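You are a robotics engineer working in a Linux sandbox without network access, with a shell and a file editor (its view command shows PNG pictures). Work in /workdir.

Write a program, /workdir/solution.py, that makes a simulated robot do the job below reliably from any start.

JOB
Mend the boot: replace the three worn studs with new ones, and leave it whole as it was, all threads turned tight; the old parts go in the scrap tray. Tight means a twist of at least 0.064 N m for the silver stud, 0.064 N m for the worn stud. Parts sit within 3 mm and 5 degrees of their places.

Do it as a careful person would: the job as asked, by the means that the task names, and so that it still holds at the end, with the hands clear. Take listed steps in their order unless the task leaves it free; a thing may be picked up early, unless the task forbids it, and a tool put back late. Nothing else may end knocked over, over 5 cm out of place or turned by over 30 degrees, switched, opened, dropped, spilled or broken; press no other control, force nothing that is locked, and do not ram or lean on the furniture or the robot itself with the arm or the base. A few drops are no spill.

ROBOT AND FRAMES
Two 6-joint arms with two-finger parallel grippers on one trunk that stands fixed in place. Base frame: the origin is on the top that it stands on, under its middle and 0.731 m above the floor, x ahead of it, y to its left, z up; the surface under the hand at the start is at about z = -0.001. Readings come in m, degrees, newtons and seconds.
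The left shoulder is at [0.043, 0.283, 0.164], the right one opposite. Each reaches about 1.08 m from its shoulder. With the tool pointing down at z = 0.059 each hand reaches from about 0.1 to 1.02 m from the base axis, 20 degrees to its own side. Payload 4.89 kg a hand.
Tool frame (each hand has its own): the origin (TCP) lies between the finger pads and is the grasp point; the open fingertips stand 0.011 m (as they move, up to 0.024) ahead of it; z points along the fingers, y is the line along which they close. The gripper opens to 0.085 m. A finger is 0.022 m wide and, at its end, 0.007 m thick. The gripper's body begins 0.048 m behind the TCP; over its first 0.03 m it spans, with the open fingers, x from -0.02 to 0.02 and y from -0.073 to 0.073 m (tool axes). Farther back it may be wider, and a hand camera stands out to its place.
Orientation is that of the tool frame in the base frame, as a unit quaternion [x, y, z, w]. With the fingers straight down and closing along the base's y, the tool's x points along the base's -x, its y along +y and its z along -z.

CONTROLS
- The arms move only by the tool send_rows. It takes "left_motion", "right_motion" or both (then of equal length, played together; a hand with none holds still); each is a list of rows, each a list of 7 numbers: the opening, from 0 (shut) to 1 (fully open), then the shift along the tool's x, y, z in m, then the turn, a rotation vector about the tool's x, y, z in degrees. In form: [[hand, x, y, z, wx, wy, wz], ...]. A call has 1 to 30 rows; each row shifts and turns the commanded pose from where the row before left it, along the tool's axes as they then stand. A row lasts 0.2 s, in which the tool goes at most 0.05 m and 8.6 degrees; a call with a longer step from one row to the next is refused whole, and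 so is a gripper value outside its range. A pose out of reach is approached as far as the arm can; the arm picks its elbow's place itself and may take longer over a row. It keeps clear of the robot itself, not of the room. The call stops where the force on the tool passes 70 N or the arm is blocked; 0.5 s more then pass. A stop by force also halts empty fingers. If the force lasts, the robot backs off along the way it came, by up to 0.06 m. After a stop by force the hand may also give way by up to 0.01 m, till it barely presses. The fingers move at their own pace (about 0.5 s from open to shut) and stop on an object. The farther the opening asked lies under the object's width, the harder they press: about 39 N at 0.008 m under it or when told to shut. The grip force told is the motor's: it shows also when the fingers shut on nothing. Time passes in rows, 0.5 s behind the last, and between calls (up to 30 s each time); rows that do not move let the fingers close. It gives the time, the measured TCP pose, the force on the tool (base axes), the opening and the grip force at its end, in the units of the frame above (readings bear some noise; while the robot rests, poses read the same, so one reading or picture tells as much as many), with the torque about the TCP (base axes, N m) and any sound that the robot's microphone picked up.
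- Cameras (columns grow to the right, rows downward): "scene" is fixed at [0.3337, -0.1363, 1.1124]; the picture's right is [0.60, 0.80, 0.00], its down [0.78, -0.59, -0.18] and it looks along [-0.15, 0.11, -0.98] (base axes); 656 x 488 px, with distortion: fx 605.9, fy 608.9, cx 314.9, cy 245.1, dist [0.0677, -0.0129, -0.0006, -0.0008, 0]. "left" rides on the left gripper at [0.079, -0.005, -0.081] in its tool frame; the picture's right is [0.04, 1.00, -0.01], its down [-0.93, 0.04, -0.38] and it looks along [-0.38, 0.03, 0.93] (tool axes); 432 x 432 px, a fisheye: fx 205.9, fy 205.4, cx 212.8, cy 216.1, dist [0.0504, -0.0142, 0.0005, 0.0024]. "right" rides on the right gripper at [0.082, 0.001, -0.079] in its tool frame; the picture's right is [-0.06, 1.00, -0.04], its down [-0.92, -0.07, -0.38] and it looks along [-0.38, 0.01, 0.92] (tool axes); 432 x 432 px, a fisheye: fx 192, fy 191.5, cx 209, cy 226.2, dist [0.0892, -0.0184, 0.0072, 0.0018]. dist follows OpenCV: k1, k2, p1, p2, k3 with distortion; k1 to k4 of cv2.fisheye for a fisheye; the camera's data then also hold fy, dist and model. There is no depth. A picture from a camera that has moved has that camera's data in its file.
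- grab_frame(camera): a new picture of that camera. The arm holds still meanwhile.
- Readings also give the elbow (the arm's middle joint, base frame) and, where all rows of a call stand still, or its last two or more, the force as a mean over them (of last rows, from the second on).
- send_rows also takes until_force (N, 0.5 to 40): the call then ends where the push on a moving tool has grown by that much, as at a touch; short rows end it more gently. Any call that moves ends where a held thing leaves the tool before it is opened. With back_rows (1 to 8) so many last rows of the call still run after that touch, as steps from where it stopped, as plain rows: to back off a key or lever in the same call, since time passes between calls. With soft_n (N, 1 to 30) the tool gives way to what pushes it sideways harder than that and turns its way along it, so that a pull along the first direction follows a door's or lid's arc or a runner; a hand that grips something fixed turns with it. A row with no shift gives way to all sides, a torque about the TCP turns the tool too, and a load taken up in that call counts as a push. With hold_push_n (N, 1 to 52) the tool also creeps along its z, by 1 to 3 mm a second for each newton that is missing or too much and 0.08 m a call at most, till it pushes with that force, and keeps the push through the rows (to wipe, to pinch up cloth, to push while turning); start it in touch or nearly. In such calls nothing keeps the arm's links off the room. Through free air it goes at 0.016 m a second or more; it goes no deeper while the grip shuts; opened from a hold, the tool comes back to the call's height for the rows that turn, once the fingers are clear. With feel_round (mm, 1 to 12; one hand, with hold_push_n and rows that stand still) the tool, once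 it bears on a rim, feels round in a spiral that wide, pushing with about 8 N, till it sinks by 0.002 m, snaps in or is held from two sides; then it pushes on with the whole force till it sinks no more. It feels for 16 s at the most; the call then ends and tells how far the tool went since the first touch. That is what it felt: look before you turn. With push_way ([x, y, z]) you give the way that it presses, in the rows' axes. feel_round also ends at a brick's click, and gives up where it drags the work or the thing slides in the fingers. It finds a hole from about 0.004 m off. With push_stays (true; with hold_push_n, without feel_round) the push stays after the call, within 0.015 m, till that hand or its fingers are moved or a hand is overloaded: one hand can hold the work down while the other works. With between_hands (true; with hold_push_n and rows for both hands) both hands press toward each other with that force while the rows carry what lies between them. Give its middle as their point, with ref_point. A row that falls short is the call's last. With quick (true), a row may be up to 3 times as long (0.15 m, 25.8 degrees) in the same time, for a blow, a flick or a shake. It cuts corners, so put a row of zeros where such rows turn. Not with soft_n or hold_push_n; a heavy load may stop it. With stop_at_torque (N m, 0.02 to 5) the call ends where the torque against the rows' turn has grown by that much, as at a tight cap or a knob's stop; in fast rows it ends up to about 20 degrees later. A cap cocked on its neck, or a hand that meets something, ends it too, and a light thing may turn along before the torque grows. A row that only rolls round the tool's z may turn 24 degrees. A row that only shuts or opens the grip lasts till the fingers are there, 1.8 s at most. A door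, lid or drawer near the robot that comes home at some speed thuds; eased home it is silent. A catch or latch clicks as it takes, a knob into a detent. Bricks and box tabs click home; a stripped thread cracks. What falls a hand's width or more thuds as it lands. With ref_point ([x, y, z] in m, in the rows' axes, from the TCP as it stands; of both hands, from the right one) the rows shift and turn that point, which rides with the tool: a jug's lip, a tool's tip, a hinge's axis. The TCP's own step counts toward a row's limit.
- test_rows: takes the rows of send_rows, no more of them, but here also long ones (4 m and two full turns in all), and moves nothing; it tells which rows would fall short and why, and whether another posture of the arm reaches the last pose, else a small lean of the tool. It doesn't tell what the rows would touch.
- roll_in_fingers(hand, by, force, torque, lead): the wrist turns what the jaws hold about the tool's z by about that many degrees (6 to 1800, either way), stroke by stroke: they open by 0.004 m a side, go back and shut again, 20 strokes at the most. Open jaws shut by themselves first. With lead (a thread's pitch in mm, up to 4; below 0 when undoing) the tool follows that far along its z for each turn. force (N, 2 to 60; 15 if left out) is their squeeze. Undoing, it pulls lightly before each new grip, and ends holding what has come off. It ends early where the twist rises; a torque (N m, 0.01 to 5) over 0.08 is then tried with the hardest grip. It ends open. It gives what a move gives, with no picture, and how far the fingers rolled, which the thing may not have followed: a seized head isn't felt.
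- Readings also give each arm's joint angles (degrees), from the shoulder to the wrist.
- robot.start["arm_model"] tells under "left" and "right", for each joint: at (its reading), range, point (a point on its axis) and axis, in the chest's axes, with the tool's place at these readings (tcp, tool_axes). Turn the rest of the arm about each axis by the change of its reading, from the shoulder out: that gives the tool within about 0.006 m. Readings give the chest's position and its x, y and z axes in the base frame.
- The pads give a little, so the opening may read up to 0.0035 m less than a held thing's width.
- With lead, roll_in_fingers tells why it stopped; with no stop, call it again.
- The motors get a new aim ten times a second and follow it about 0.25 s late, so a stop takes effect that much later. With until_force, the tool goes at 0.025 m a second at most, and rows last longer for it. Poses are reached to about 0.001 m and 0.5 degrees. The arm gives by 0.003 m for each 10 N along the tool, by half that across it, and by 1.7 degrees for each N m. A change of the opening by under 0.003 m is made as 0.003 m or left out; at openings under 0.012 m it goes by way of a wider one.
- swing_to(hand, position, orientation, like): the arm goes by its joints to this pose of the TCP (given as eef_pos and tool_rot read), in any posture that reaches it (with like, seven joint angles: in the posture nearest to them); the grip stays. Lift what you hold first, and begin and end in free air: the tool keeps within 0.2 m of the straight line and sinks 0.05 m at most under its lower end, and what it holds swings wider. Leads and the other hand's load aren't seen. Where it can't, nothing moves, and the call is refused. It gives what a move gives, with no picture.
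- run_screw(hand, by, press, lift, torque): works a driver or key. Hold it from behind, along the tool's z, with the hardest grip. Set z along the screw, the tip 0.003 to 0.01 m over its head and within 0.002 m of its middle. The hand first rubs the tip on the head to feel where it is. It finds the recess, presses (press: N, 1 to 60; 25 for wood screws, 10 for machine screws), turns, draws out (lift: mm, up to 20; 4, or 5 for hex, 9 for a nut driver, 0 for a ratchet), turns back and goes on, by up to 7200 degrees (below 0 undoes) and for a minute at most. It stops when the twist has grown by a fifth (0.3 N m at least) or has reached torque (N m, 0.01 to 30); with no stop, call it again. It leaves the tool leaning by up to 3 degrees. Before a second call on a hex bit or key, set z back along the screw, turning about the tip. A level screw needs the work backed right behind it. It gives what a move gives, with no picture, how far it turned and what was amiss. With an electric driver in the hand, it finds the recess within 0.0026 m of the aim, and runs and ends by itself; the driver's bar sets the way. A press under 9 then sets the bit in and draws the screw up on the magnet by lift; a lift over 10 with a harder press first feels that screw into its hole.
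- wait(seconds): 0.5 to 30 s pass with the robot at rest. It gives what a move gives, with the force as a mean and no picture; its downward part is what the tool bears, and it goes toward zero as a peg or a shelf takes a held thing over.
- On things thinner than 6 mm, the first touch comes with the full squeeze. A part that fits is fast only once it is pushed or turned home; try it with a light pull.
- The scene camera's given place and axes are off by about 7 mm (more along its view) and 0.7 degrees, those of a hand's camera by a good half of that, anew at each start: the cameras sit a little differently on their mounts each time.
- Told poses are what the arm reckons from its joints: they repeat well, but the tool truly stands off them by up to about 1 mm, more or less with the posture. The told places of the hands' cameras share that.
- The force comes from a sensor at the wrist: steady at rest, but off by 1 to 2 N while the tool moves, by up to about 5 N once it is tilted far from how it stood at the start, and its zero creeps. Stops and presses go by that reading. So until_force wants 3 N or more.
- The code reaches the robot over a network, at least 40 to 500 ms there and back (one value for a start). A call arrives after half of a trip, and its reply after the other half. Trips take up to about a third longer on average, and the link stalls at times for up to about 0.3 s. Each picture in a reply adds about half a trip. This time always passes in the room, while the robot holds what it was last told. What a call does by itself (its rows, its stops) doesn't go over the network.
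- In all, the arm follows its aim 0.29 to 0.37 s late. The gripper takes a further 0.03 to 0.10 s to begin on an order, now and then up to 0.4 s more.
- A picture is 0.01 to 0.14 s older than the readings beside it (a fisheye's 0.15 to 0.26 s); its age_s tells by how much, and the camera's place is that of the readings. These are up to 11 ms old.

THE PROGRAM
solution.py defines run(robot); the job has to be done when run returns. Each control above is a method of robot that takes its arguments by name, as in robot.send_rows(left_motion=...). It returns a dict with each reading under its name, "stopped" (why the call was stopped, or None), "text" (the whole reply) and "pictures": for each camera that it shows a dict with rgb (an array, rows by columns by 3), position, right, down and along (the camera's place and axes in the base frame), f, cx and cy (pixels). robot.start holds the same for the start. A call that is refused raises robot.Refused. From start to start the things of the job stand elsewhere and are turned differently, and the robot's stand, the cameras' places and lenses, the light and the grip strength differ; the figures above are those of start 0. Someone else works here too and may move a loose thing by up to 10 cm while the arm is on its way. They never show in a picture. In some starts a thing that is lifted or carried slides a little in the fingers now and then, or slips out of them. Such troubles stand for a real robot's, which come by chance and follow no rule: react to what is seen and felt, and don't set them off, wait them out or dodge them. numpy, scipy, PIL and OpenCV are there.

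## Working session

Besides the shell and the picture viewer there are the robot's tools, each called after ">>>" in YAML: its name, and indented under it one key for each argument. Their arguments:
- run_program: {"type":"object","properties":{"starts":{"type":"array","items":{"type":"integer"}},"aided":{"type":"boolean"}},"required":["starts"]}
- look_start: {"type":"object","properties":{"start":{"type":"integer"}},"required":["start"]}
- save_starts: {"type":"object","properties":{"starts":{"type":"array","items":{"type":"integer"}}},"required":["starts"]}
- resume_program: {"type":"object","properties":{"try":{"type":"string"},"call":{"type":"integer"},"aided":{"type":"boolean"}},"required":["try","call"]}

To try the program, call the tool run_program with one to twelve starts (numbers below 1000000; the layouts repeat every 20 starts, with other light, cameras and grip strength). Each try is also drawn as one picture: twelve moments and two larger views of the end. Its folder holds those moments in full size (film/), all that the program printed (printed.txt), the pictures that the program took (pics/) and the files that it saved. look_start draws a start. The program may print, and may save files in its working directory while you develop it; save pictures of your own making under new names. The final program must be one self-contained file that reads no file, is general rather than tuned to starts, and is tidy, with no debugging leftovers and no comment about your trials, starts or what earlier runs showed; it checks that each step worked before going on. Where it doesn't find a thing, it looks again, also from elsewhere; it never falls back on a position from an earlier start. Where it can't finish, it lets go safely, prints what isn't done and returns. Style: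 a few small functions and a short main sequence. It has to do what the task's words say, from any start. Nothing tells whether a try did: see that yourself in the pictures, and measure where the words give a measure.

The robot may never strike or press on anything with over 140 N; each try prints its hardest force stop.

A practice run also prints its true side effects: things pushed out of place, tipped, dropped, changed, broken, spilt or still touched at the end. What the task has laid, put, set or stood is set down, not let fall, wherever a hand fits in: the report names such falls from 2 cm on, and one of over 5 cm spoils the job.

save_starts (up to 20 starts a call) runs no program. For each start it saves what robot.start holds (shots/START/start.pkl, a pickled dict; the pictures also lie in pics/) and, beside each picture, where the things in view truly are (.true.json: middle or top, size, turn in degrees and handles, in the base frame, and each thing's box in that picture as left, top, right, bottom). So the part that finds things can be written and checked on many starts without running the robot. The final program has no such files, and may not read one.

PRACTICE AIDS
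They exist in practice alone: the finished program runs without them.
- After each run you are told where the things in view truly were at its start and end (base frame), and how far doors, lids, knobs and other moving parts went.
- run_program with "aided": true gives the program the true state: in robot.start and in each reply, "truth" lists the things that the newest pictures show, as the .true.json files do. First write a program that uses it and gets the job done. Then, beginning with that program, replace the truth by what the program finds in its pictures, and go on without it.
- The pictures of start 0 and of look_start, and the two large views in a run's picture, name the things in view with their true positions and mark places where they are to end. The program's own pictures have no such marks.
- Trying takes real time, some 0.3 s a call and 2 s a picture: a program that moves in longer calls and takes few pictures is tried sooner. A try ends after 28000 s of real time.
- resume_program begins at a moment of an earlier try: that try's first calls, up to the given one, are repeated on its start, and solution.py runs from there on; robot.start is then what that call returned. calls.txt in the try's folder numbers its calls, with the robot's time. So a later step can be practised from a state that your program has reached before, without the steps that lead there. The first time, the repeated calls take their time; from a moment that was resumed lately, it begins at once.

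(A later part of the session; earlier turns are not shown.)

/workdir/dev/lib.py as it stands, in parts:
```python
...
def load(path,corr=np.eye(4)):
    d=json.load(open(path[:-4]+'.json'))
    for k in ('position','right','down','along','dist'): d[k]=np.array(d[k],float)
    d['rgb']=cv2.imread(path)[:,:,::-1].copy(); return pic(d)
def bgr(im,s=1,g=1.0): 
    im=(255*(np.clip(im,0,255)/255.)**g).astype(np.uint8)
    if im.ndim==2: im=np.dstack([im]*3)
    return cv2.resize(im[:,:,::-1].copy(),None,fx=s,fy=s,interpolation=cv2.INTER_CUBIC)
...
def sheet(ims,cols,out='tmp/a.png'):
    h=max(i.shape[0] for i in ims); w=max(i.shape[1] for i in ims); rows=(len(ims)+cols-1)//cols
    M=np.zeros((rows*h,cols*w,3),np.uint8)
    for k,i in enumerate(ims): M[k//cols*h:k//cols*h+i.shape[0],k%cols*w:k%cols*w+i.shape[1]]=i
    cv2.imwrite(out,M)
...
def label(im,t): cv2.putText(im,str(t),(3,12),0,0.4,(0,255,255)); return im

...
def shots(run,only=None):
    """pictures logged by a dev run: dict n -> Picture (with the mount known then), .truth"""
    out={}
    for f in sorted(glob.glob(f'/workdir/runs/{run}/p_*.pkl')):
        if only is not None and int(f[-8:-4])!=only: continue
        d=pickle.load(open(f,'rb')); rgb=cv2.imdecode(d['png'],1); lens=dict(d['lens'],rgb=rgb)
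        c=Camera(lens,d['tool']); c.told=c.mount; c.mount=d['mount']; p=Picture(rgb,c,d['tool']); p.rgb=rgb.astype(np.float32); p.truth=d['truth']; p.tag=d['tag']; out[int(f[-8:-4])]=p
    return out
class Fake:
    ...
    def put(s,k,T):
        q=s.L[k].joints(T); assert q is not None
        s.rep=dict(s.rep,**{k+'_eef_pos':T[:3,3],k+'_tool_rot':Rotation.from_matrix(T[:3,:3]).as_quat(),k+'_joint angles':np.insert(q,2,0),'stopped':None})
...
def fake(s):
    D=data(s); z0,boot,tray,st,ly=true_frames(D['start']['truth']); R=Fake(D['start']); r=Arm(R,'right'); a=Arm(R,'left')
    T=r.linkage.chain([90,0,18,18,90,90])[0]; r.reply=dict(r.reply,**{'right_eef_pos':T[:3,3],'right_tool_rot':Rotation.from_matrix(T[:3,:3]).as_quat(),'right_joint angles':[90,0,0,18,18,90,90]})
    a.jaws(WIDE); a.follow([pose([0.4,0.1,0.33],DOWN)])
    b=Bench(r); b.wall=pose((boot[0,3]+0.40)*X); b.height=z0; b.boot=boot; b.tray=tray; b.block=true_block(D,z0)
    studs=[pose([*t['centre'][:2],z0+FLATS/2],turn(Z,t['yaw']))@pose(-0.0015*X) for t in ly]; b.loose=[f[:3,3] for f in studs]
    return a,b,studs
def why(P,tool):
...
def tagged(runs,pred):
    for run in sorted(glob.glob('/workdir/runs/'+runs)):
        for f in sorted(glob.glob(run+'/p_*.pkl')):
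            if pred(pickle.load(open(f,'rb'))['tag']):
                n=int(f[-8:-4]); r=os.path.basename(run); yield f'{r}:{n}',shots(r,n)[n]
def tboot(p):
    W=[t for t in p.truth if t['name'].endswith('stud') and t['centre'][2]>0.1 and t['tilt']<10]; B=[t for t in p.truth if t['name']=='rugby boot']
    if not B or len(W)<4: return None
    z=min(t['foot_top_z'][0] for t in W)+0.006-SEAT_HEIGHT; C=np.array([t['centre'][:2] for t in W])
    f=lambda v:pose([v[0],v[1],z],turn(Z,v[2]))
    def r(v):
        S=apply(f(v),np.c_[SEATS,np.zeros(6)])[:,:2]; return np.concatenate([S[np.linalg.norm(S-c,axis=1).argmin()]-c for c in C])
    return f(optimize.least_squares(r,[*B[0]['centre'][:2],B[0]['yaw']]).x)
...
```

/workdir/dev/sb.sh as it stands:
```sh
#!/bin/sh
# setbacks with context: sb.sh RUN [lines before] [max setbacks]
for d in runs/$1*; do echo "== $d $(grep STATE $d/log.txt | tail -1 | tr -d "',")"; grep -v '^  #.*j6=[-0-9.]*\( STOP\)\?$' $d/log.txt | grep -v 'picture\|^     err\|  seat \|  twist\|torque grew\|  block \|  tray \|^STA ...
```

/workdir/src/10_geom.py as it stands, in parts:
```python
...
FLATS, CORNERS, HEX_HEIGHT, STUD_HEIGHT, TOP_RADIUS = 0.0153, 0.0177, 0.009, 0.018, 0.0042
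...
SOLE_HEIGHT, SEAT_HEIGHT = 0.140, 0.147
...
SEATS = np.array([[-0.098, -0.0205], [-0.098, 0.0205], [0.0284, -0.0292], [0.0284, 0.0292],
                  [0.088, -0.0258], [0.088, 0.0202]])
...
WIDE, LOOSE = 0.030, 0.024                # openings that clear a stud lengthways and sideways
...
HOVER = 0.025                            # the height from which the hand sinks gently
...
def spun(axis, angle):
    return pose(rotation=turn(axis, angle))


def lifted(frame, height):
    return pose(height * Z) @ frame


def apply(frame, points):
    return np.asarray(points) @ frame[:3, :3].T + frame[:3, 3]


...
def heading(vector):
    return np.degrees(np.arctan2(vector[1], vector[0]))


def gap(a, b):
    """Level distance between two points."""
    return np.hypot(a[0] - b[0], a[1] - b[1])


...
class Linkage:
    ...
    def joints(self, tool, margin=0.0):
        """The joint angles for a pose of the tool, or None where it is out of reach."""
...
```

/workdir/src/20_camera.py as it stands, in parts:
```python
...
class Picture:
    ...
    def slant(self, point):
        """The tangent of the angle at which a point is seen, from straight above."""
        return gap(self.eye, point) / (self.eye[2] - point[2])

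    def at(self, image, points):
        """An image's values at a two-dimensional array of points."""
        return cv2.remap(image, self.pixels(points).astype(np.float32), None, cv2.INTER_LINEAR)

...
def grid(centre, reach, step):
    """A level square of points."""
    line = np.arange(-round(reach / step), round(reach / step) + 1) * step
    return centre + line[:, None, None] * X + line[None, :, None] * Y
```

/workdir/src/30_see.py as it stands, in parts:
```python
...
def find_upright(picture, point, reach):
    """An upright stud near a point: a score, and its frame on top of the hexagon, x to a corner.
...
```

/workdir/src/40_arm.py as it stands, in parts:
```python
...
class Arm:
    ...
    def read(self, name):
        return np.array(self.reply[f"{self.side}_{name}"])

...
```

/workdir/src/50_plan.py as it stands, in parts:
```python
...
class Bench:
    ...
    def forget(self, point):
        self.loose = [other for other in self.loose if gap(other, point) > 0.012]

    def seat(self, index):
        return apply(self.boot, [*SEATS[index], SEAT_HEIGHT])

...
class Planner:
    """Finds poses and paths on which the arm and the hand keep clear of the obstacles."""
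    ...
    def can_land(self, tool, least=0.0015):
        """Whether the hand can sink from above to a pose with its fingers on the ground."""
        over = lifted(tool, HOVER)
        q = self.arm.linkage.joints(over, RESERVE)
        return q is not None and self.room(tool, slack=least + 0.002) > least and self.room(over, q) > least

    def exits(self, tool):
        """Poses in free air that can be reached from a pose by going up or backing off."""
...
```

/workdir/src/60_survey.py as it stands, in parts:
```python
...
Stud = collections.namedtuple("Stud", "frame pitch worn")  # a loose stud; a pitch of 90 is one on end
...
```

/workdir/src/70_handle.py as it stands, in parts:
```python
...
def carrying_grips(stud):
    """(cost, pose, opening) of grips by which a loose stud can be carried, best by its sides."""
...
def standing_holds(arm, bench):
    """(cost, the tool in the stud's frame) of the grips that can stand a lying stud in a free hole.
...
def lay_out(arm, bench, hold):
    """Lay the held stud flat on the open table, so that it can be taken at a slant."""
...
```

```bash
cd /workdir && sh dev/sb.sh 052_start353 5 1; grep -A3 'Setback' runs/052_start353/log.txt | cut -c1-160; grep '  examine\|  pick' runs/052_start353/log.txt; echo; grep '  examine\|  pick\|Setback' runs/052_start383/log.txt | awk '/examine/{if($(NF-1)>0.39||NR<8)print;next}{print}' | cut -c1-100; for d in runs/052*; do grep '  set down' $d/log.txt | awk '{printf "%.0f ", $3*1000}'; done; echo; grep -h -B1 -A1 '  width' runs/03[5-9]*/log.txt runs/04*/log.txt runs/05*/log.txt | grep '  width' | awk '{printf "%.0f\n",$2*1000}' | sort -n | uniq -c | tr -s ' \n' ' '; for f in runs/03[0-9]*/log.txt runs/04*/log.txt runs/05*/log.txt; do grep '  pick\|  width\|^STATE\|#.*left the tool' $f |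 grep -B2 'left the tool' | tr '\n' ' ' | sed 's/F=.*//; s/t=[0-9./]* //' | tr -d "',"| cut -c1-200 | sed "s|^|${f:5:14} |"; echo; done | grep .
```

```text
== runs/052_start353 STATE [tight tight tight tight tight tight] set() 0
  pushed 0.0
  turned -0.0007
  pull -4.6 0.0
  tight -0.11
  pull -2.7 0.0
Setback: the fingers did not come down beside the stud
Setback: the fingers did not come down beside the stud
  #531 t=1022.0/843 l1  p=[0.2636, 0.0205, 0.173] F=[1.04, -0.46, 0.93] Tz=0.02 w=0.0304 gf=0.0 j6=135.5
  #532 t=1022.9/843 l1  p=[0.2636, 0.0205, 0.173] F=[1.24, -0.48, 0.75] Tz=0.02 w=0.0304 gf=0.2 j6=135.5
  #533 t=1024.2/844 l3  p=[0.2638, 0.0201, 0.1984] F=[0.1, -0.1, 0.3] Tz=0.0 w=0.0304 gf=0.0 j6=135.5
  examine [ 0.122  -0.2274  0.0019] 64 0 0.59 0.05
  examine [0.1577 0.0494 0.0019] -126 0 0.61 0.05
  examine [0.1577 0.0494 0.0019] -126 0 0.52 0.01
  pick 0.0 yaw 0 cost 1.0 touch -0.0001
  examine [ 0.13   -0.1195  0.0019] -122 0 0.62 0.0
  pick 25.0 yaw -180 cost 0.1 touch -0.0
  examine [ 0.1222 -0.2271  0.0019] 64 0 0.68 0.03
  pick 0.0 yaw -180 cost 1.0 touch -0.0002
  examine [ 0.2792 -0.3302  0.0019] 60 0 0.62 0.02
  pick 25.0 yaw -180 cost 0.1 touch -0.0001

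  examine [ 0.1411 -0.2052  0.0039] -168 0 0.62 0.03
  examine [ 0.0938 -0.068   0.0039] 36 0 0.46 0.07
  examine [ 0.0933 -0.068   0.0039] 42 0 0.52 0.01
  examine [ 0.0936 -0.0685  0.0039] 38 0 0.61 0.0
  pick 15.0 yaw -135 cost 2.88 touch -0.0004
Setback: stopped in row 14 (left hand): the held thing left the tool; the commanded pose is now the 
  examine [ 0.1408 -0.2055  0.0039] -168 0 0.51 0.0
  examine [ 0.268  -0.0023  0.1439] 99 0 0.41 0.12
  examine [0.2868 0.1183 0.0169] 98 0 0.4 0.11
  examine [ 0.2874 -0.0397  0.0169] -107 21 0.42 0.15
  examine [0.1956 0.0715 0.0169] -119 21 0.4 0.02
  examine [ 0.1641 -0.4918  0.0039] 0 0 0.43 0.24
Setback: a stud was not found
  examine [ 0.1408 -0.2055  0.0039] -166 0 0.53 0.0
  examine [0.0368 0.0282 0.0039] -43 0 0.41 0.2
  examine [0.1864 0.0398 0.0169] 68 0 0.42 0.04
Setback: a stud is no longer where it lay
  examine [ 0.1408 -0.2049  0.0039] -165 0 0.53 0.0
  examine [0.1854 0.0081 0.0169] -111 0 0.44 0.27
  examine [ 0.184  -0.0063  0.0169] 84 0 0.43 0.22
  examine [ 0.1862 -0.0098  0.0169] 85 0 0.42 0.04
  examine [ 0.1755 -0.0271  0.0169] -88 0 0.4 0.26
Setback: a stud is no longer where it lay
  examine [ 0.1411 -0.2055  0.0039] -169 0 0.65 0.01
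  examine [ 0.1523 -0.3163  0.0219] -14 0 0.42 0.09
Setback: a stud is no longer where it lay
  examine [ 0.1411 -0.2057  0.0039] -166 0 0.48 0.01
  examine [ 0.1408 -0.2052  0.0039] 8 0 0.41 0.0
  examine [ 0.1408 -0.2049  0.0039] -166 0 0.56 0.03
  examine [ 0.0058 -0.0411  0.0039] -175 21 0.44 0.33
  examine [ 0.1515 -0.3209  0.0219] 76 0 0.4 0.07
  examine [ 0.1526 -0.3169  0.0219] -22 0 0.4 0.03
  examine [ 0.1379 -0.3177  0.0039] 90 0 0.41 0.1
  examine [ 0.1526 -0.3166  0.0219] -11 0 0.4 0.12
  examine [ 0.1518 -0.3169  0.0219] -14 0 0.43 0.13
  pick 20.0 yaw -180 cost 0 touch -0.0
Setback: the stud was missed
  examine [ 0.1408 -0.2057  0.0039] -169 0 0.5 0.0
  examine [ 0.1508 -0.3225  0.0219] -14 0 0.4 0.08
  examine [ 0.1516 -0.3193  0.0219] -13 0 0.4 0.02
  examine [ 0.1367 -0.3188  0.0039] 88 0 0.41 0.11
  examine [ 0.1356 -0.3185  0.0039] 90 0 0.44 0.02
Setback: a stud lies where the fingers do not fit
-1 -2 -2 -1 0 -2 -1 -0 -2 -2 -2 -2 -1 -2 -2 -2 -1 -2 -0 -1 -2 -0 -2 -0 -1 -1 -2 -2 -1 -1 -1 -2 -2 -1 
 1 11 7 12 12 17 162 18 3 19 1 20 2 21 7 22 2 24 034_start12/lo   pick 25.0 yaw -180 cost 0.1 touch -0.0   width 0.0176   #378 l30  p=[0.1327 -0.2236 0.0889] 
034_start7/log   width 0.0177 STATE [tight fitted fitted worn worn fitted] {0} 1   #285 l3  p=[0.2957 0.0615 0.1987] 
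035_start23/lo STATE [tight fitted fitted tight worn fitted] {0} 0 STATE [tight fitted fitted tight empty fitted] {0} 0   #442 l19  p=[0.2049 -0.1888 0.1515] 
035_start33/lo   pick 25.0 yaw -180 cost 0.1 touch -0.0001   width 0.0177   #236 l30  p=[0.1287 -0.1379 0.0822] 
035_start38/lo   width 0.0176 STATE [tight fitted fitted worn worn fitted] {1} 1   #364 l3  p=[0.2969 0.0662 0.1963] 
039_start60/lo STATE [tight fitted fitted worn worn fitted] {0} 1 STATE [tight fitted fitted empty worn fitted] {0} 1   #312 l3  p=[0.2374 -0.232 0.0669] 
040_start103/l   pick 15.0 yaw -135 cost 2.88 touch -0.0006   width 0.0216   #346 l30  p=[0.0948 -0.0716 0.2269] 
040_start107/l   pick 0.0 yaw -180 cost 1.0 touch 0.0002   width 0.0175   #467 l8  p=[0.1593 -0.2186 0.0418] 
052_start383/l   pick 15.0 yaw -135 cost 2.88 touch -0.0004   width 0.0216   #225 l30  p=[0.1515 -0.089 0.2289] 
```

```bash
cd /workdir && grep -B14 'Setback' runs/052_start353/log.txt | grep 'picture\|  seat'; cat > tmp/t8.py <<'EOF'
exec(open('dev/lib.py').read())
import multiprocessing as mp
cv2.setNumThreads(1)
def job(run):
    out=[]
    for name,p in tagged(run,lambda t:'inspect_seat' in t):
        B=tboot(p)
        if B is None: continue
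        S=apply(B,np.c_[SEATS,np.full(6,SEAT_HEIGHT+HEX_HEIGHT)]); s=S[np.argmin([gap(x,p.eye) for x in S])]
        sc,top=find_upright(p,s,0.014); sc2,top2=find_upright(p,s,0.004)
        out.append((name,s,sc,gap(top[:3,3],s),sc2,gap(top2[:3,3],s),p.slant(s)))
    return out
runs=[os.path.basename(d) for g in ('039','040','052') for d in sorted(glob.glob(f'runs/{g}*'))]
with mp.Pool(2) as P: R=sum(P.map(job,runs),[])
pickle.dump(R,open('tmp/seat.pkl','wb'))
print(len(R)); ims=[]
for r in sorted(R,key=lambda r:r[4])[:18]+[r for r in R if r[3]>0.002]:
    print(r[0],np.round(r[2:],4))
    run,n=r[0].split(':'); p=shots(run,int(n))[int(n)]
    ims.append(label(bgr(p.at(p.rgb,grid(r[1],0.025,0.0002))),f'{r[0][9:]} {r[2]:.2f} {r[3]*1000:.1f}'))
sheet(ims,6)
EOF
time python3 tmp/t8.py
```

```text
  #517 picture view_seat/inspect_seat
  #522 picture view_seat/inspect_seat
  #526 picture view_seat/inspect_seat
  seat 2 [-0.0006  0.0002  0.009 ] 6 0.0 False
857
040_start106:510 [0.117  0.0082 0.1105 0.0007 0.0148]
052_start353:526 [0.1483 0.0071 0.1181 0.0064 0.0467]
052_start353:517 [0.1165 0.0074 0.1226 0.0006 0.0098]
052_start353:522 [0.1437 0.0068 0.1434 0.0009 0.0039]
052_start353:634 [0.1553 0.0012 0.1553 0.0012 0.0101]
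052_start353:638 [0.1134 0.0072 0.1576 0.0005 0.0123]
040_start106:571 [0.1651 0.0005 0.1651 0.0005 0.005 ]
040_start106:555 [0.1658 0.0008 0.1658 0.0008 0.0028]
052_start353:646 [0.1701 0.0005 0.1701 0.0005 0.0139]
040_start106:66 [0.1706 0.0007 0.1706 0.0007 0.009 ]
040_start106:625 [0.1771 0.0009 0.1771 0.0009 0.0025]
052_start429:66 [0.1788 0.0009 0.1788 0.0009 0.0049]
040_start106:621 [0.1842 0.0006 0.1842 0.0006 0.0041]
040_start103:609 [0.1858 0.0007 0.1858 0.0007 0.0034]
040_start106:535 [0.1867 0.0004 0.1867 0.0004 0.0035]
052_start353:571 [0.1884 0.0002 0.1884 0.0002 0.0144]
040_start106:629 [0.1887 0.0002 0.1887 0.0002 0.0043]
039_start89:626 [0.1887 0.0012 0.1887 0.0012 0.0064]
039_start34:62 [0.1615 0.0192 0.2796 0.0002 0.0064]
039_start48:66 [0.3556 0.0021 0.3556 0.0021 0.014 ]
039_start48:162 [0.6029 0.002  0.6029 0.002  0.0243]
039_start48:527 [0.4479 0.0021 0.4479 0.0021 0.0104]
039_start48:564 [0.3777 0.0021 0.3777 0.0021 0.0065]
039_start48:572 [0.3377 0.0021 0.3377 0.0021 0.0093]
039_start48:576 [0.4854 0.0022 0.4854 0.0022 0.0134]
039_start60:333 [0.2852 0.002  0.2852 0.002  0.0091]
040_start106:510 [0.117  0.0082 0.1105 0.0007 0.0148]
052_start353:517 [0.1165 0.0074 0.1226 0.0006 0.0098]
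052_start353:522 [0.1437 0.0068 0.1434 0.0009 0.0039]
052_start353:526 [0.1483 0.0071 0.1181 0.0064 0.0467]
052_start353:547 [0.1861 0.02   0.2045 0.0001 0.0028]
052_start353:638 [0.1134 0.0072 0.1576 0.0005 0.0123]
real	1m19.532s
user	2m3.201s
sys	0m16.967s
```

View /workdir/tmp/a.png

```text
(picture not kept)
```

```bash
cd /workdir && cat > tmp/t9.py <<'EOF'
exec(open('dev/lib.py').read())
import multiprocessing as mp
cv2.setNumThreads(1)
R=pickle.load(open('tmp/seat.pkl','rb'))
profile = [(r, 0, np.interp(r, (0.0045, 0.0075), (0.008, 0))) for r in np.arange(0.002, 0.0106, 0.0007)]
skin = np.vstack([apply(spun(Z, yaw), profile) for yaw in np.arange(0, 360, 7.5)])
def like(s,e): 
    s=s.reshape(len(s),6,-1); return s.mean(axis=1).var(axis=1) / (s.var(axis=(1, 2)) + e)
def variants(p,s,reach):
    places=grid(s,reach,0.0005).reshape(-1,3); v=p.at(p.light-p.warm,places[:,None]+skin); L={'raw':like(v,1e-3)}
    d=np.diff(p.at(p.light,places[:,None]+skin).reshape(len(places),48,-1),axis=2)
    for k in (0.01,0.03):
        L[f'd{k}']=like(np.tanh(d/k),0.02); L[f'raw+d{k}']=L['raw']+L[f'd{k}']; L[f'raw*d{k}']=L['raw']*L[f'd{k}']
    dist=np.linalg.norm(places-s,axis=1)
    return {k:(l[dist<0.003].max()/l[dist>0.004].max(),dist[l.argmax()],l[dist<0.003].max()) for k,l in L.items()}
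def job(r):
    run,n=r[0].split(':'); return variants(shots(run,int(n))[int(n)],r[1],0.014)
with mp.Pool(2) as P: O=P.map(job,R)
for k in O[0]:
    A=np.array([o[k] for o in O]); print(k,np.percentile(A[:,0],[0,0.5,2,10,50]).round(2),np.percentile(A[:,1],[50,90,99,100]),np.percentile(A[:,2],[0,2,50]).round(2))
EOF
time python3 tmp/t9.py
```

```text
raw [0.46 0.95 1.2  1.55 2.11] [0.0005 0.0011 0.0022 0.0198] [0.22 0.54 0.83]
d0.01 [0.87 0.93 1.03 1.24 1.85] [0.0005 0.0011 0.0102 0.0191] [0.3  0.38 0.65]
raw+d0.01 [0.81 1.31 1.46 1.76 2.37] [0.0005 0.0011 0.002  0.0072] [0.66 0.97 1.46]
raw*d0.01 [0.59 1.82 2.13 3.16 6.  ] [0.0005 0.0011 0.002  0.0072] [0.1  0.22 0.52]
d0.03 [0.93 0.98 1.11 1.35 2.07] [0.0005 0.0011 0.0024 0.0112] [0.33 0.41 0.69]
raw+d0.03 [0.76 1.25 1.46 1.78 2.44] [0.0005 0.0011 0.0019 0.0068] [0.63 1.   1.51]
raw*d0.03 [0.54 1.75 2.15 3.29 6.36] [0.0005 0.0011 0.002  0.0068] [0.09 0.24 0.56]
real	1m37.169s
user	2m42.499s
sys	0m27.449s
```

```bash
cd /workdir && cat > tmp/t10.py <<'EOF'
exec(open('dev/lib.py').read())
a,b,studs=fake(3); b.filled=set()
F=studs[0]; print(F[:3,3],heading(F[:3,0])); st=Stud(F,0,False)
P={o:Planner(a,b,o,F[:3,3]) for o in (LOOSE,WIDE)}
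G=carrying_grips(st)
ok=[(c,t,o) for c,t,o in G if P[o].can_land(t)]
for c,t,o in sorted(ok,key=first)[:22]:
    ex=P[o].exits(lifted(t,HOVER))
    print(round(c,2),t[:3,2].round(2),'yaw',round(heading(F[:3, :3].T @ t[:3, 1]) - 90),o,a.linkage.joints(t).round(),len(ex),ex and ex[0][:3,3], why(P[o],lifted(t,0.012)))
print()
for c,t,o in G:
    if round(heading(F[:3, :3].T @ t[:3, 1]) - 90)%180==0 and c<2.5: print(round(c,2),t[:3,2].round(2),t[:3,0].round(1),why(P[o],lifted(t,0.01)))
EOF
python3 tmp/t10.py; for f in runs/03[0-9]*/log.txt runs/04*/log.txt runs/05*/log.txt; do grep '  pick\|  width\|Setback' $f | grep -A2 'pick.* yaw \(-\?[1-9][0-9]\|-\?1[0-79][0-9]\|-\?2[0-9][0-9]\) ' | grep -v 'yaw -180\|yaw 0 ' | cut -c1-40 | tr '\n' ' ' | sed "s|^|${f:5:14} |"; echo; done | grep .
```

```text
[ 0.0939 -0.068   0.0036] 41.0
2.38 [ 0.62  0.54 -0.57] yaw -180 0.024 [ 89.  39.  95.  91. 129. -34.] 10 [ 0.0856 -0.0751  0.0736] 9mm hand[ 0.   -0.04 -0.05] vs [0.053 0.053 0.073]
2.62 [ 0.68  0.59 -0.42] yaw -180 0.024 [ 91.  45.  88.  78. 133. -25.] 10 [ 0.0828 -0.0776  0.071 ] 9mm hand[ 0.   -0.04 -0.05] vs [0.053 0.053 0.073]
2.88 [ 0.02  0.26 -0.97] yaw -135 0.03 [ 73.  23. 112. 121.  95. -21.] 11 [ 0.0952 -0.0709  0.0467] 10mm link21 vs [0.025 0.025 0.525]
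2.88 [-0.24  0.08 -0.97] yaw -60 0.03 [ 64.  19. 119. 127.  79.  44.] 10 [ 0.0971 -0.0673  0.0767] 5mm hand[-0.05  0.02 -0.12] vs [0.031 0.032 0.025]
2.88 [ 0.02  0.26 -0.97] yaw 45 0.03 [ 73.  23. 112. 121.  95. 159.] 11 [ 0.0952 -0.0709  0.0467] 10mm link21 vs [0.025 0.025 0.525]
2.88 [-0.17  0.2  -0.97] yaw 90 0.03 [  67.   21.  114.  121.   85. -162.] 10 [ 0.0969 -0.0691  0.0767] 12mm hand[ 0.   -0.05 -0.07] vs [0.055 0.047 0.04 ]
3.25 [ 0.16  0.47 -0.87] yaw -150 0.03 [ 78.  29. 102. 105. 105. -28.] 11 [ 0.0921 -0.0737  0.047 ] 13mm hand[-0.01 -0.02  0.02] vs [1.    1.    0.498]
3.25 [ 0.03  0.5  -0.87] yaw -135 0.03 [ 75.  30. 100. 101.  99. -17.] 11 [ 0.095  -0.0741  0.047 ] 13mm hand[-0.01 -0.02  0.02] vs [1.    1.    0.498]
3.25 [-0.1   0.49 -0.87] yaw -120 0.03 [ 72.  30. 100. 100.  94.  -6.] 9 [ 0.0967 -0.0735  0.107 ] 12mm hand[ 0.    0.05 -0.07] vs [0.031 0.032 0.025]
3.25 [-0.22  0.45 -0.87] yaw -105 0.03 [ 69.  29. 101. 100.  88.   4.] 9 [ 0.098  -0.0726  0.107 ] 6mm hand[ 0.    0.05 -0.07] vs [0.055 0.047 0.04 ]
3.25 [ 0.16  0.47 -0.87] yaw 30 0.03 [ 78.  29. 102. 105. 105. 152.] 11 [ 0.0921 -0.0737  0.047 ] 13mm hand[ 0.01 -0.02  0.02] vs [1.    1.    0.498]
3.25 [ 0.03  0.5  -0.87] yaw 45 0.03 [ 75.  30. 100. 101.  99. 163.] 11 [ 0.095  -0.0741  0.047 ] 13mm hand[ 0.01 -0.02  0.02] vs [1.    1.    0.498]
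3.31 [ 0.  0. -1.] yaw -45 0.03 [ 69.  17. 124. 142.  90.  65.] 9 [ 0.103  -0.0671  0.1047] 1mm link21 vs [0.025 0.025 0.525]
3.62 [ 0.4   0.59 -0.71] yaw -165 0.024 [ 84.  36.  95.  93. 117. -31.] 11 [ 0.0888 -0.0754  0.0455] 13mm hand[-0.01 -0.02  0.02] vs [1.    1.    0.498]
3.62 [ 0.23  0.67 -0.71] yaw -150 0.03 [ 80.  38.  90.  87. 110. -21.] 11 [ 0.0912 -0.0766  0.0455] 13mm hand[-0.01 -0.02  0.02] vs [1.    1.    0.498]
3.62 [ 0.05  0.71 -0.71] yaw -135 0.03 [ 76.  39.  88.  83. 102. -13.] 11 [ 0.0948 -0.077   0.0455] 13mm hand[-0.01 -0.02  0.02] vs [1.    1.    0.498]
3.62 [-0.13  0.69 -0.71] yaw -120 0.03 [72. 39. 87. 81. 95. -5.] 9 [ 0.0973 -0.0765  0.1055] 13mm hand[-0.01 -0.02  0.02] vs [1.    1.    0.498]
3.62 [ 0.4   0.59 -0.71] yaw 15 0.024 [ 84.  36.  95.  93. 117. 149.] 11 [ 0.0888 -0.0754  0.0455] 13mm hand[ 0.01 -0.02  0.02] vs [1.    1.    0.498]
3.62 [ 0.23  0.67 -0.71] yaw 30 0.03 [ 80.  38.  90.  87. 110. 159.] 11 [ 0.0912 -0.0766  0.0455] 13mm hand[ 0.01 -0.02  0.02] vs [1.    1.    0.498]
3.62 [ 0.05  0.71 -0.71] yaw 45 0.03 [ 76.  39.  88.  83. 102. 167.] 11 [ 0.0948 -0.077   0.0455] 13mm hand[ 0.01 -0.02  0.02] vs [1.    1.    0.498]
3.88 [ 0.46  0.68 -0.57] yaw -165 0.024 [ 86.  42.  88.  81. 121. -24.] 11 [ 0.0878 -0.077   0.0436] 13mm hand[-0.01 -0.02  0.02] vs [1.    1.    0.498]
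3.88 [ 0.27  0.77 -0.57] yaw -150 0.03 [ 82.  44.  82.  75. 112. -17.] 11 [ 0.0905 -0.0784  0.0436] 12mm link5 vs [0.025 0.025 0.525]

2.38 [ 0.62  0.54 -0.57] [0.4 0.4 0.8] 9mm hand[ 0.   -0.05 -0.07] vs [0.053 0.053 0.073]
2.12 [ 0.53  0.46 -0.71] [0.5 0.5 0.7] -12mm link22 vs [0.025 0.025 0.525]
1.75 [ 0.38  0.33 -0.87] [0.7 0.6 0.5] -51mm link22 vs [0.025 0.025 0.525]
1.38 [ 0.2   0.17 -0.97] [0.7 0.6 0.3] -41mm link21 vs [0.025 0.025 0.525]
1.0 [ 0.  0. -1.] [0.8 0.7 0. ] -19mm hand[ 0.   -0.05 -0.07] vs [0.098 0.026 0.016]
1.36 [ 0.  0. -1.] [0.8 0.7 0. ] -15mm hand[ 0.   -0.05 -0.07] vs [0.098 0.026 0.016]
1.36 [ 0.  0. -1.] [0.8 0.7 0. ] -23mm hand[ 0.   -0.05 -0.07] vs [0.098 0.026 0.016]
1.81 [ 0.  0. -1.] [0.8 0.7 0. ] -13mm hand[ 0.   -0.05 -0.07] vs [0.098 0.026 0.016]
1.81 [ 0.  0. -1.] [0.8 0.7 0. ] -25mm hand[ 0.   -0.05 -0.07] vs [0.098 0.026 0.016]
1.38 [-0.2  -0.17 -0.97] [ 0.7  0.6 -0.3] -21mm hand[ 0.   -0.05 -0.07] vs [0.098 0.026 0.016]
1.75 [-0.38 -0.33 -0.87] [ 0.7  0.6 -0.5] -26mm hand[ 0.09 -0.   -0.1 ] vs [0.055 0.047 0.04 ]
2.12 [-0.53 -0.46 -0.71] [ 0.5  0.5 -0.7] -33mm hand[ 0.    0.   -0.16] vs [0.012 0.012 0.012]
2.38 [-0.62 -0.54 -0.57] [ 0.4  0.4 -0.8] -54mm hand[ 0.    0.   -0.16] vs [0.055 0.047 0.04 ]
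2.38 [-0.62 -0.54 -0.57] [-0.4 -0.4  0.8] -54mm hand[ 0.    0.   -0.16] vs [0.055 0.047 0.04 ]
2.12 [-0.53 -0.46 -0.71] [-0.5 -0.5  0.7] -33mm hand[ 0.    0.   -0.16] vs [0.012 0.012 0.012]
1.75 [-0.38 -0.33 -0.87] [-0.7 -0.6  0.5] -14mm link16 vs [0.012 0.012 0.012]
1.38 [-0.2  -0.17 -0.97] [-0.7 -0.6  0.3] -21mm hand[ 0.    0.05 -0.07] vs [0.098 0.026 0.016]
1.0 [ 0.  0. -1.] [-0.8 -0.7  0. ] -19mm hand[ 0.    0.05 -0.07] vs [0.098 0.026 0.016]
1.36 [ 0.  0. -1.] [-0.8 -0.7  0. ] -23mm hand[ 0.    0.05 -0.07] vs [0.098 0.026 0.016]
1.36 [ 0.  0. -1.] [-0.8 -0.7  0. ] -15mm hand[ 0.    0.05 -0.07] vs [0.098 0.026 0.016]
1.81 [ 0.  0. -1.] [-0.8 -0.7  0. ] -25mm hand[ 0.    0.05 -0.07] vs [0.098 0.026 0.016]
1.81 [ 0.  0. -1.] [-0.8 -0.7  0. ] -13mm hand[ 0.    0.05 -0.07] vs [0.098 0.026 0.016]
1.38 [ 0.2   0.17 -0.97] [-0.7 -0.6 -0.3] -41mm link21 vs [0.025 0.025 0.525]
1.75 [ 0.38  0.33 -0.87] [-0.7 -0.6 -0.5] -51mm link22 vs [0.025 0.025 0.525]
2.12 [ 0.53  0.46 -0.71] [-0.5 -0.5 -0.7] -12mm link22 vs [0.025 0.025 0.525]
2.38 [ 0.62  0.54 -0.57] [-0.4 -0.4 -0.8] -10mm hand[ 0.09 -0.   -0.1 ] vs [1.    1.    0.498]
034_start1/log   pick 0.0 yaw 45 cost 2.5 touch -0.0002   width 0.0216 
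034_start12/lo   pick 0.0 yaw -75 cost 3.31 touch -0.00   width 0.0243 --   pick 30.0 yaw -135 cost 3.25 touch -0.   width 0.0211 
034_start3/log   pick 15.0 yaw 45 cost 2.88 touch -0.00   width 0.0216 
034_start4/log   pick 0.0 yaw -45 cost 2.86 touch -0.00   width 0.0197 
034_start6/log   pick 45.0 yaw -60 cost 3.62 touch -0.0   width 0.0195 
034_start8/log   pick 0.0 yaw -105 cost 2.5 touch -0.00   width 0.0244 --   pick 0.0 yaw -150 cost 2.5 touch -0.00   width 0.0125 Setback: the stud was missed 
035_start21/lo   pick 0.0 yaw 45 cost 2.5 touch -0.0006   width 0.0213 
035_start23/lo   pick 15.0 yaw 45 cost 2.88 touch -0.00   width 0.0216 --   pick 0.0 yaw -150 cost 2.5 touch -0.00   width 0.0196 
035_start38/lo   pick 0.0 yaw 60 cost 2.5 touch -0.0006   width 0.0112 Setback: the stud was missed   pick 30.0 yaw -240 cost 3.25 touch -0.   width 0.0216 
039_start34/lo   pick 0.0 yaw -165 cost 2.5 touch 0.000   width 0.0192 
039_start58/lo   pick 0.0 yaw 60 cost 2.5 touch -0.0005   width 0.0215 
040_start101/l   pick 0.0 yaw 45 cost 2.5 touch -0.0002   width 0.0211 
040_start103/l   pick 15.0 yaw -135 cost 2.88 touch -0.   width 0.0216 Setback: stopped in row 10 (left hand):  
040_start104/l   pick 0.0 yaw -75 cost 2.86 touch -0.00   width 0.012 Setback: the stud was missed 
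040_start106/l   pick 45.0 yaw -60 cost 3.62 touch -0.0   width 0.0216 
040_start112/l   pick 0.0 yaw -75 cost 2.86 touch -0.00   width 0.0244 
040_start114/l   pick 0.0 yaw -165 cost 2.5 touch -0.00   width 0.0177 
052_start212/l   pick 0.0 yaw -75 cost 2.86 touch -0.00   width 0.0244 
052_start223/l   pick 15.0 yaw -135 cost 2.88 touch -0.   width 0.0216 
052_start314/l   pick 0.0 yaw -165 cost 2.5 touch -0.00   width 0.0187 
052_start354/l   pick 0.0 yaw -165 cost 2.5 touch -0.00   width 0.0187 
052_start383/l   pick 15.0 yaw -135 cost 2.88 touch -0.   width 0.0216 Setback: stopped in row 14 (left hand):  
```

```bash
cd /workdir && python3 - <<'EOF'
import glob,re
# peak carrying heights cannot be read from the log ends; count the lay-outs instead
n=m=0
for f in glob.glob('runs/039*/log.txt')+glob.glob('runs/040*/log.txt')+glob.glob('runs/052*/log.txt'):
    c=[float(x) for x in re.findall(r'  pick .* cost (\S+)',open(f).read())]; n+=1; m+=sum(x>=1 for x in c)
print(n,m)
EOF
cat > tmp/t11.py <<'EOF'
exec(open('dev/lib.py').read())
import time, multiprocessing as mp
def job(s):
    out=[]
    for k in range(2):
        a,b,studs=fake(s); b.filled=set(); F=studs[k]; st=Stud(F,0,False)
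        P={o:Planner(a,b,o,F[:3,3]) for o in (LOOSE,WIDE)}
        G=carrying_grips(st)+[(c,F@h,LOOSE) for c,h in standing_holds(a,b)]
        G=sorted([(c+0.9*(not P[o].can_land(t,0.004)),c,t,o) for c,t,o in G if P[o].can_land(t) and (s!=3 or not 2<c<2.8)],key=first)
        _,c,t,o=next(g for g in G if P[g[3]].exits(lifted(g[2],HOVER)))
        if c<1: continue
        a.robot.put('left',lifted(t,HOVER)); a.reply=a.robot.rep; a.aim=a.tool; b.forget(F[:3,3]); hold=np.linalg.inv(F)@t
        paths=[]; fo=a.follow; a.follow=lambda p,speed=1:(paths.append(p),fo(p,speed)); a.lower=lambda *x:0.0
        t0=time.time(); lay_out(a,b,hold)
        out.append(f'{s}.{k} c={c:.1f} peak={max(T[2,3] for T in paths[0]):.2f} n={len(paths)} d={gap(b.loose[-1],F[:3,3]):.2f} {time.time()-t0:.0f}s')
    return out
with mp.Pool(2) as P: R=sum(P.map(job,range(20)),[])
print(' | '.join(R))
EOF
time python3 tmp/t11.py
```

```text
36 53
0.0 c=1.0 peak=0.05 n=2 d=0.06 0s | 1.1 c=2.5 peak=0.10 n=2 d=0.26 0s | 3.0 c=2.9 peak=0.23 n=2 d=0.28 1s | 4.0 c=1.0 peak=0.13 n=2 d=0.31 0s | 4.1 c=1.4 peak=0.16 n=2 d=0.24 1s | 5.0 c=1.0 peak=0.13 n=2 d=0.10 0s | 6.0 c=3.9 peak=0.23 n=2 d=0.25 1s | 6.1 c=1.4 peak=0.08 n=2 d=0.18 0s | 7.0 c=1.8 peak=0.15 n=2 d=0.23 1s | 7.1 c=1.0 peak=0.10 n=2 d=0.07 0s | 8.0 c=2.4 peak=0.23 n=2 d=0.30 1s | 8.1 c=1.8 peak=0.08 n=2 d=0.16 0s | 9.0 c=1.0 peak=0.05 n=2 d=0.21 0s | 10.1 c=1.4 peak=0.23 n=2 d=0.26 0s | 11.0 c=2.9 peak=0.10 n=2 d=0.08 0s | 12.0 c=1.4 peak=0.07 n=2 d=0.19 0s | 12.1 c=2.9 peak=0.07 n=2 d=0.13 0s | 13.0 c=1.0 peak=0.11 n=2 d=0.17 1s | 13.1 c=1.0 peak=0.04 n=2 d=0.05 0s | 14.1 c=2.5 peak=0.11 n=2 d=0.19 1s | 15.0 c=1.0 peak=0.11 n=2 d=0.25 0s | 16.0 c=1.8 peak=0.11 n=2 d=0.06 0s | 16.1 c=1.0 peak=0.08 n=2 d=0.09 0s | 17.0 c=1.0 peak=0.05 n=2 d=0.15 0s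 | 18.1 c=2.5 peak=0.14 n=2 d=0.18 1s | 19.1 c=1.0 peak=0.04 n=2 d=0.05 0s
real	0m13.254s
user	0m23.683s
sys	0m0.180s
```

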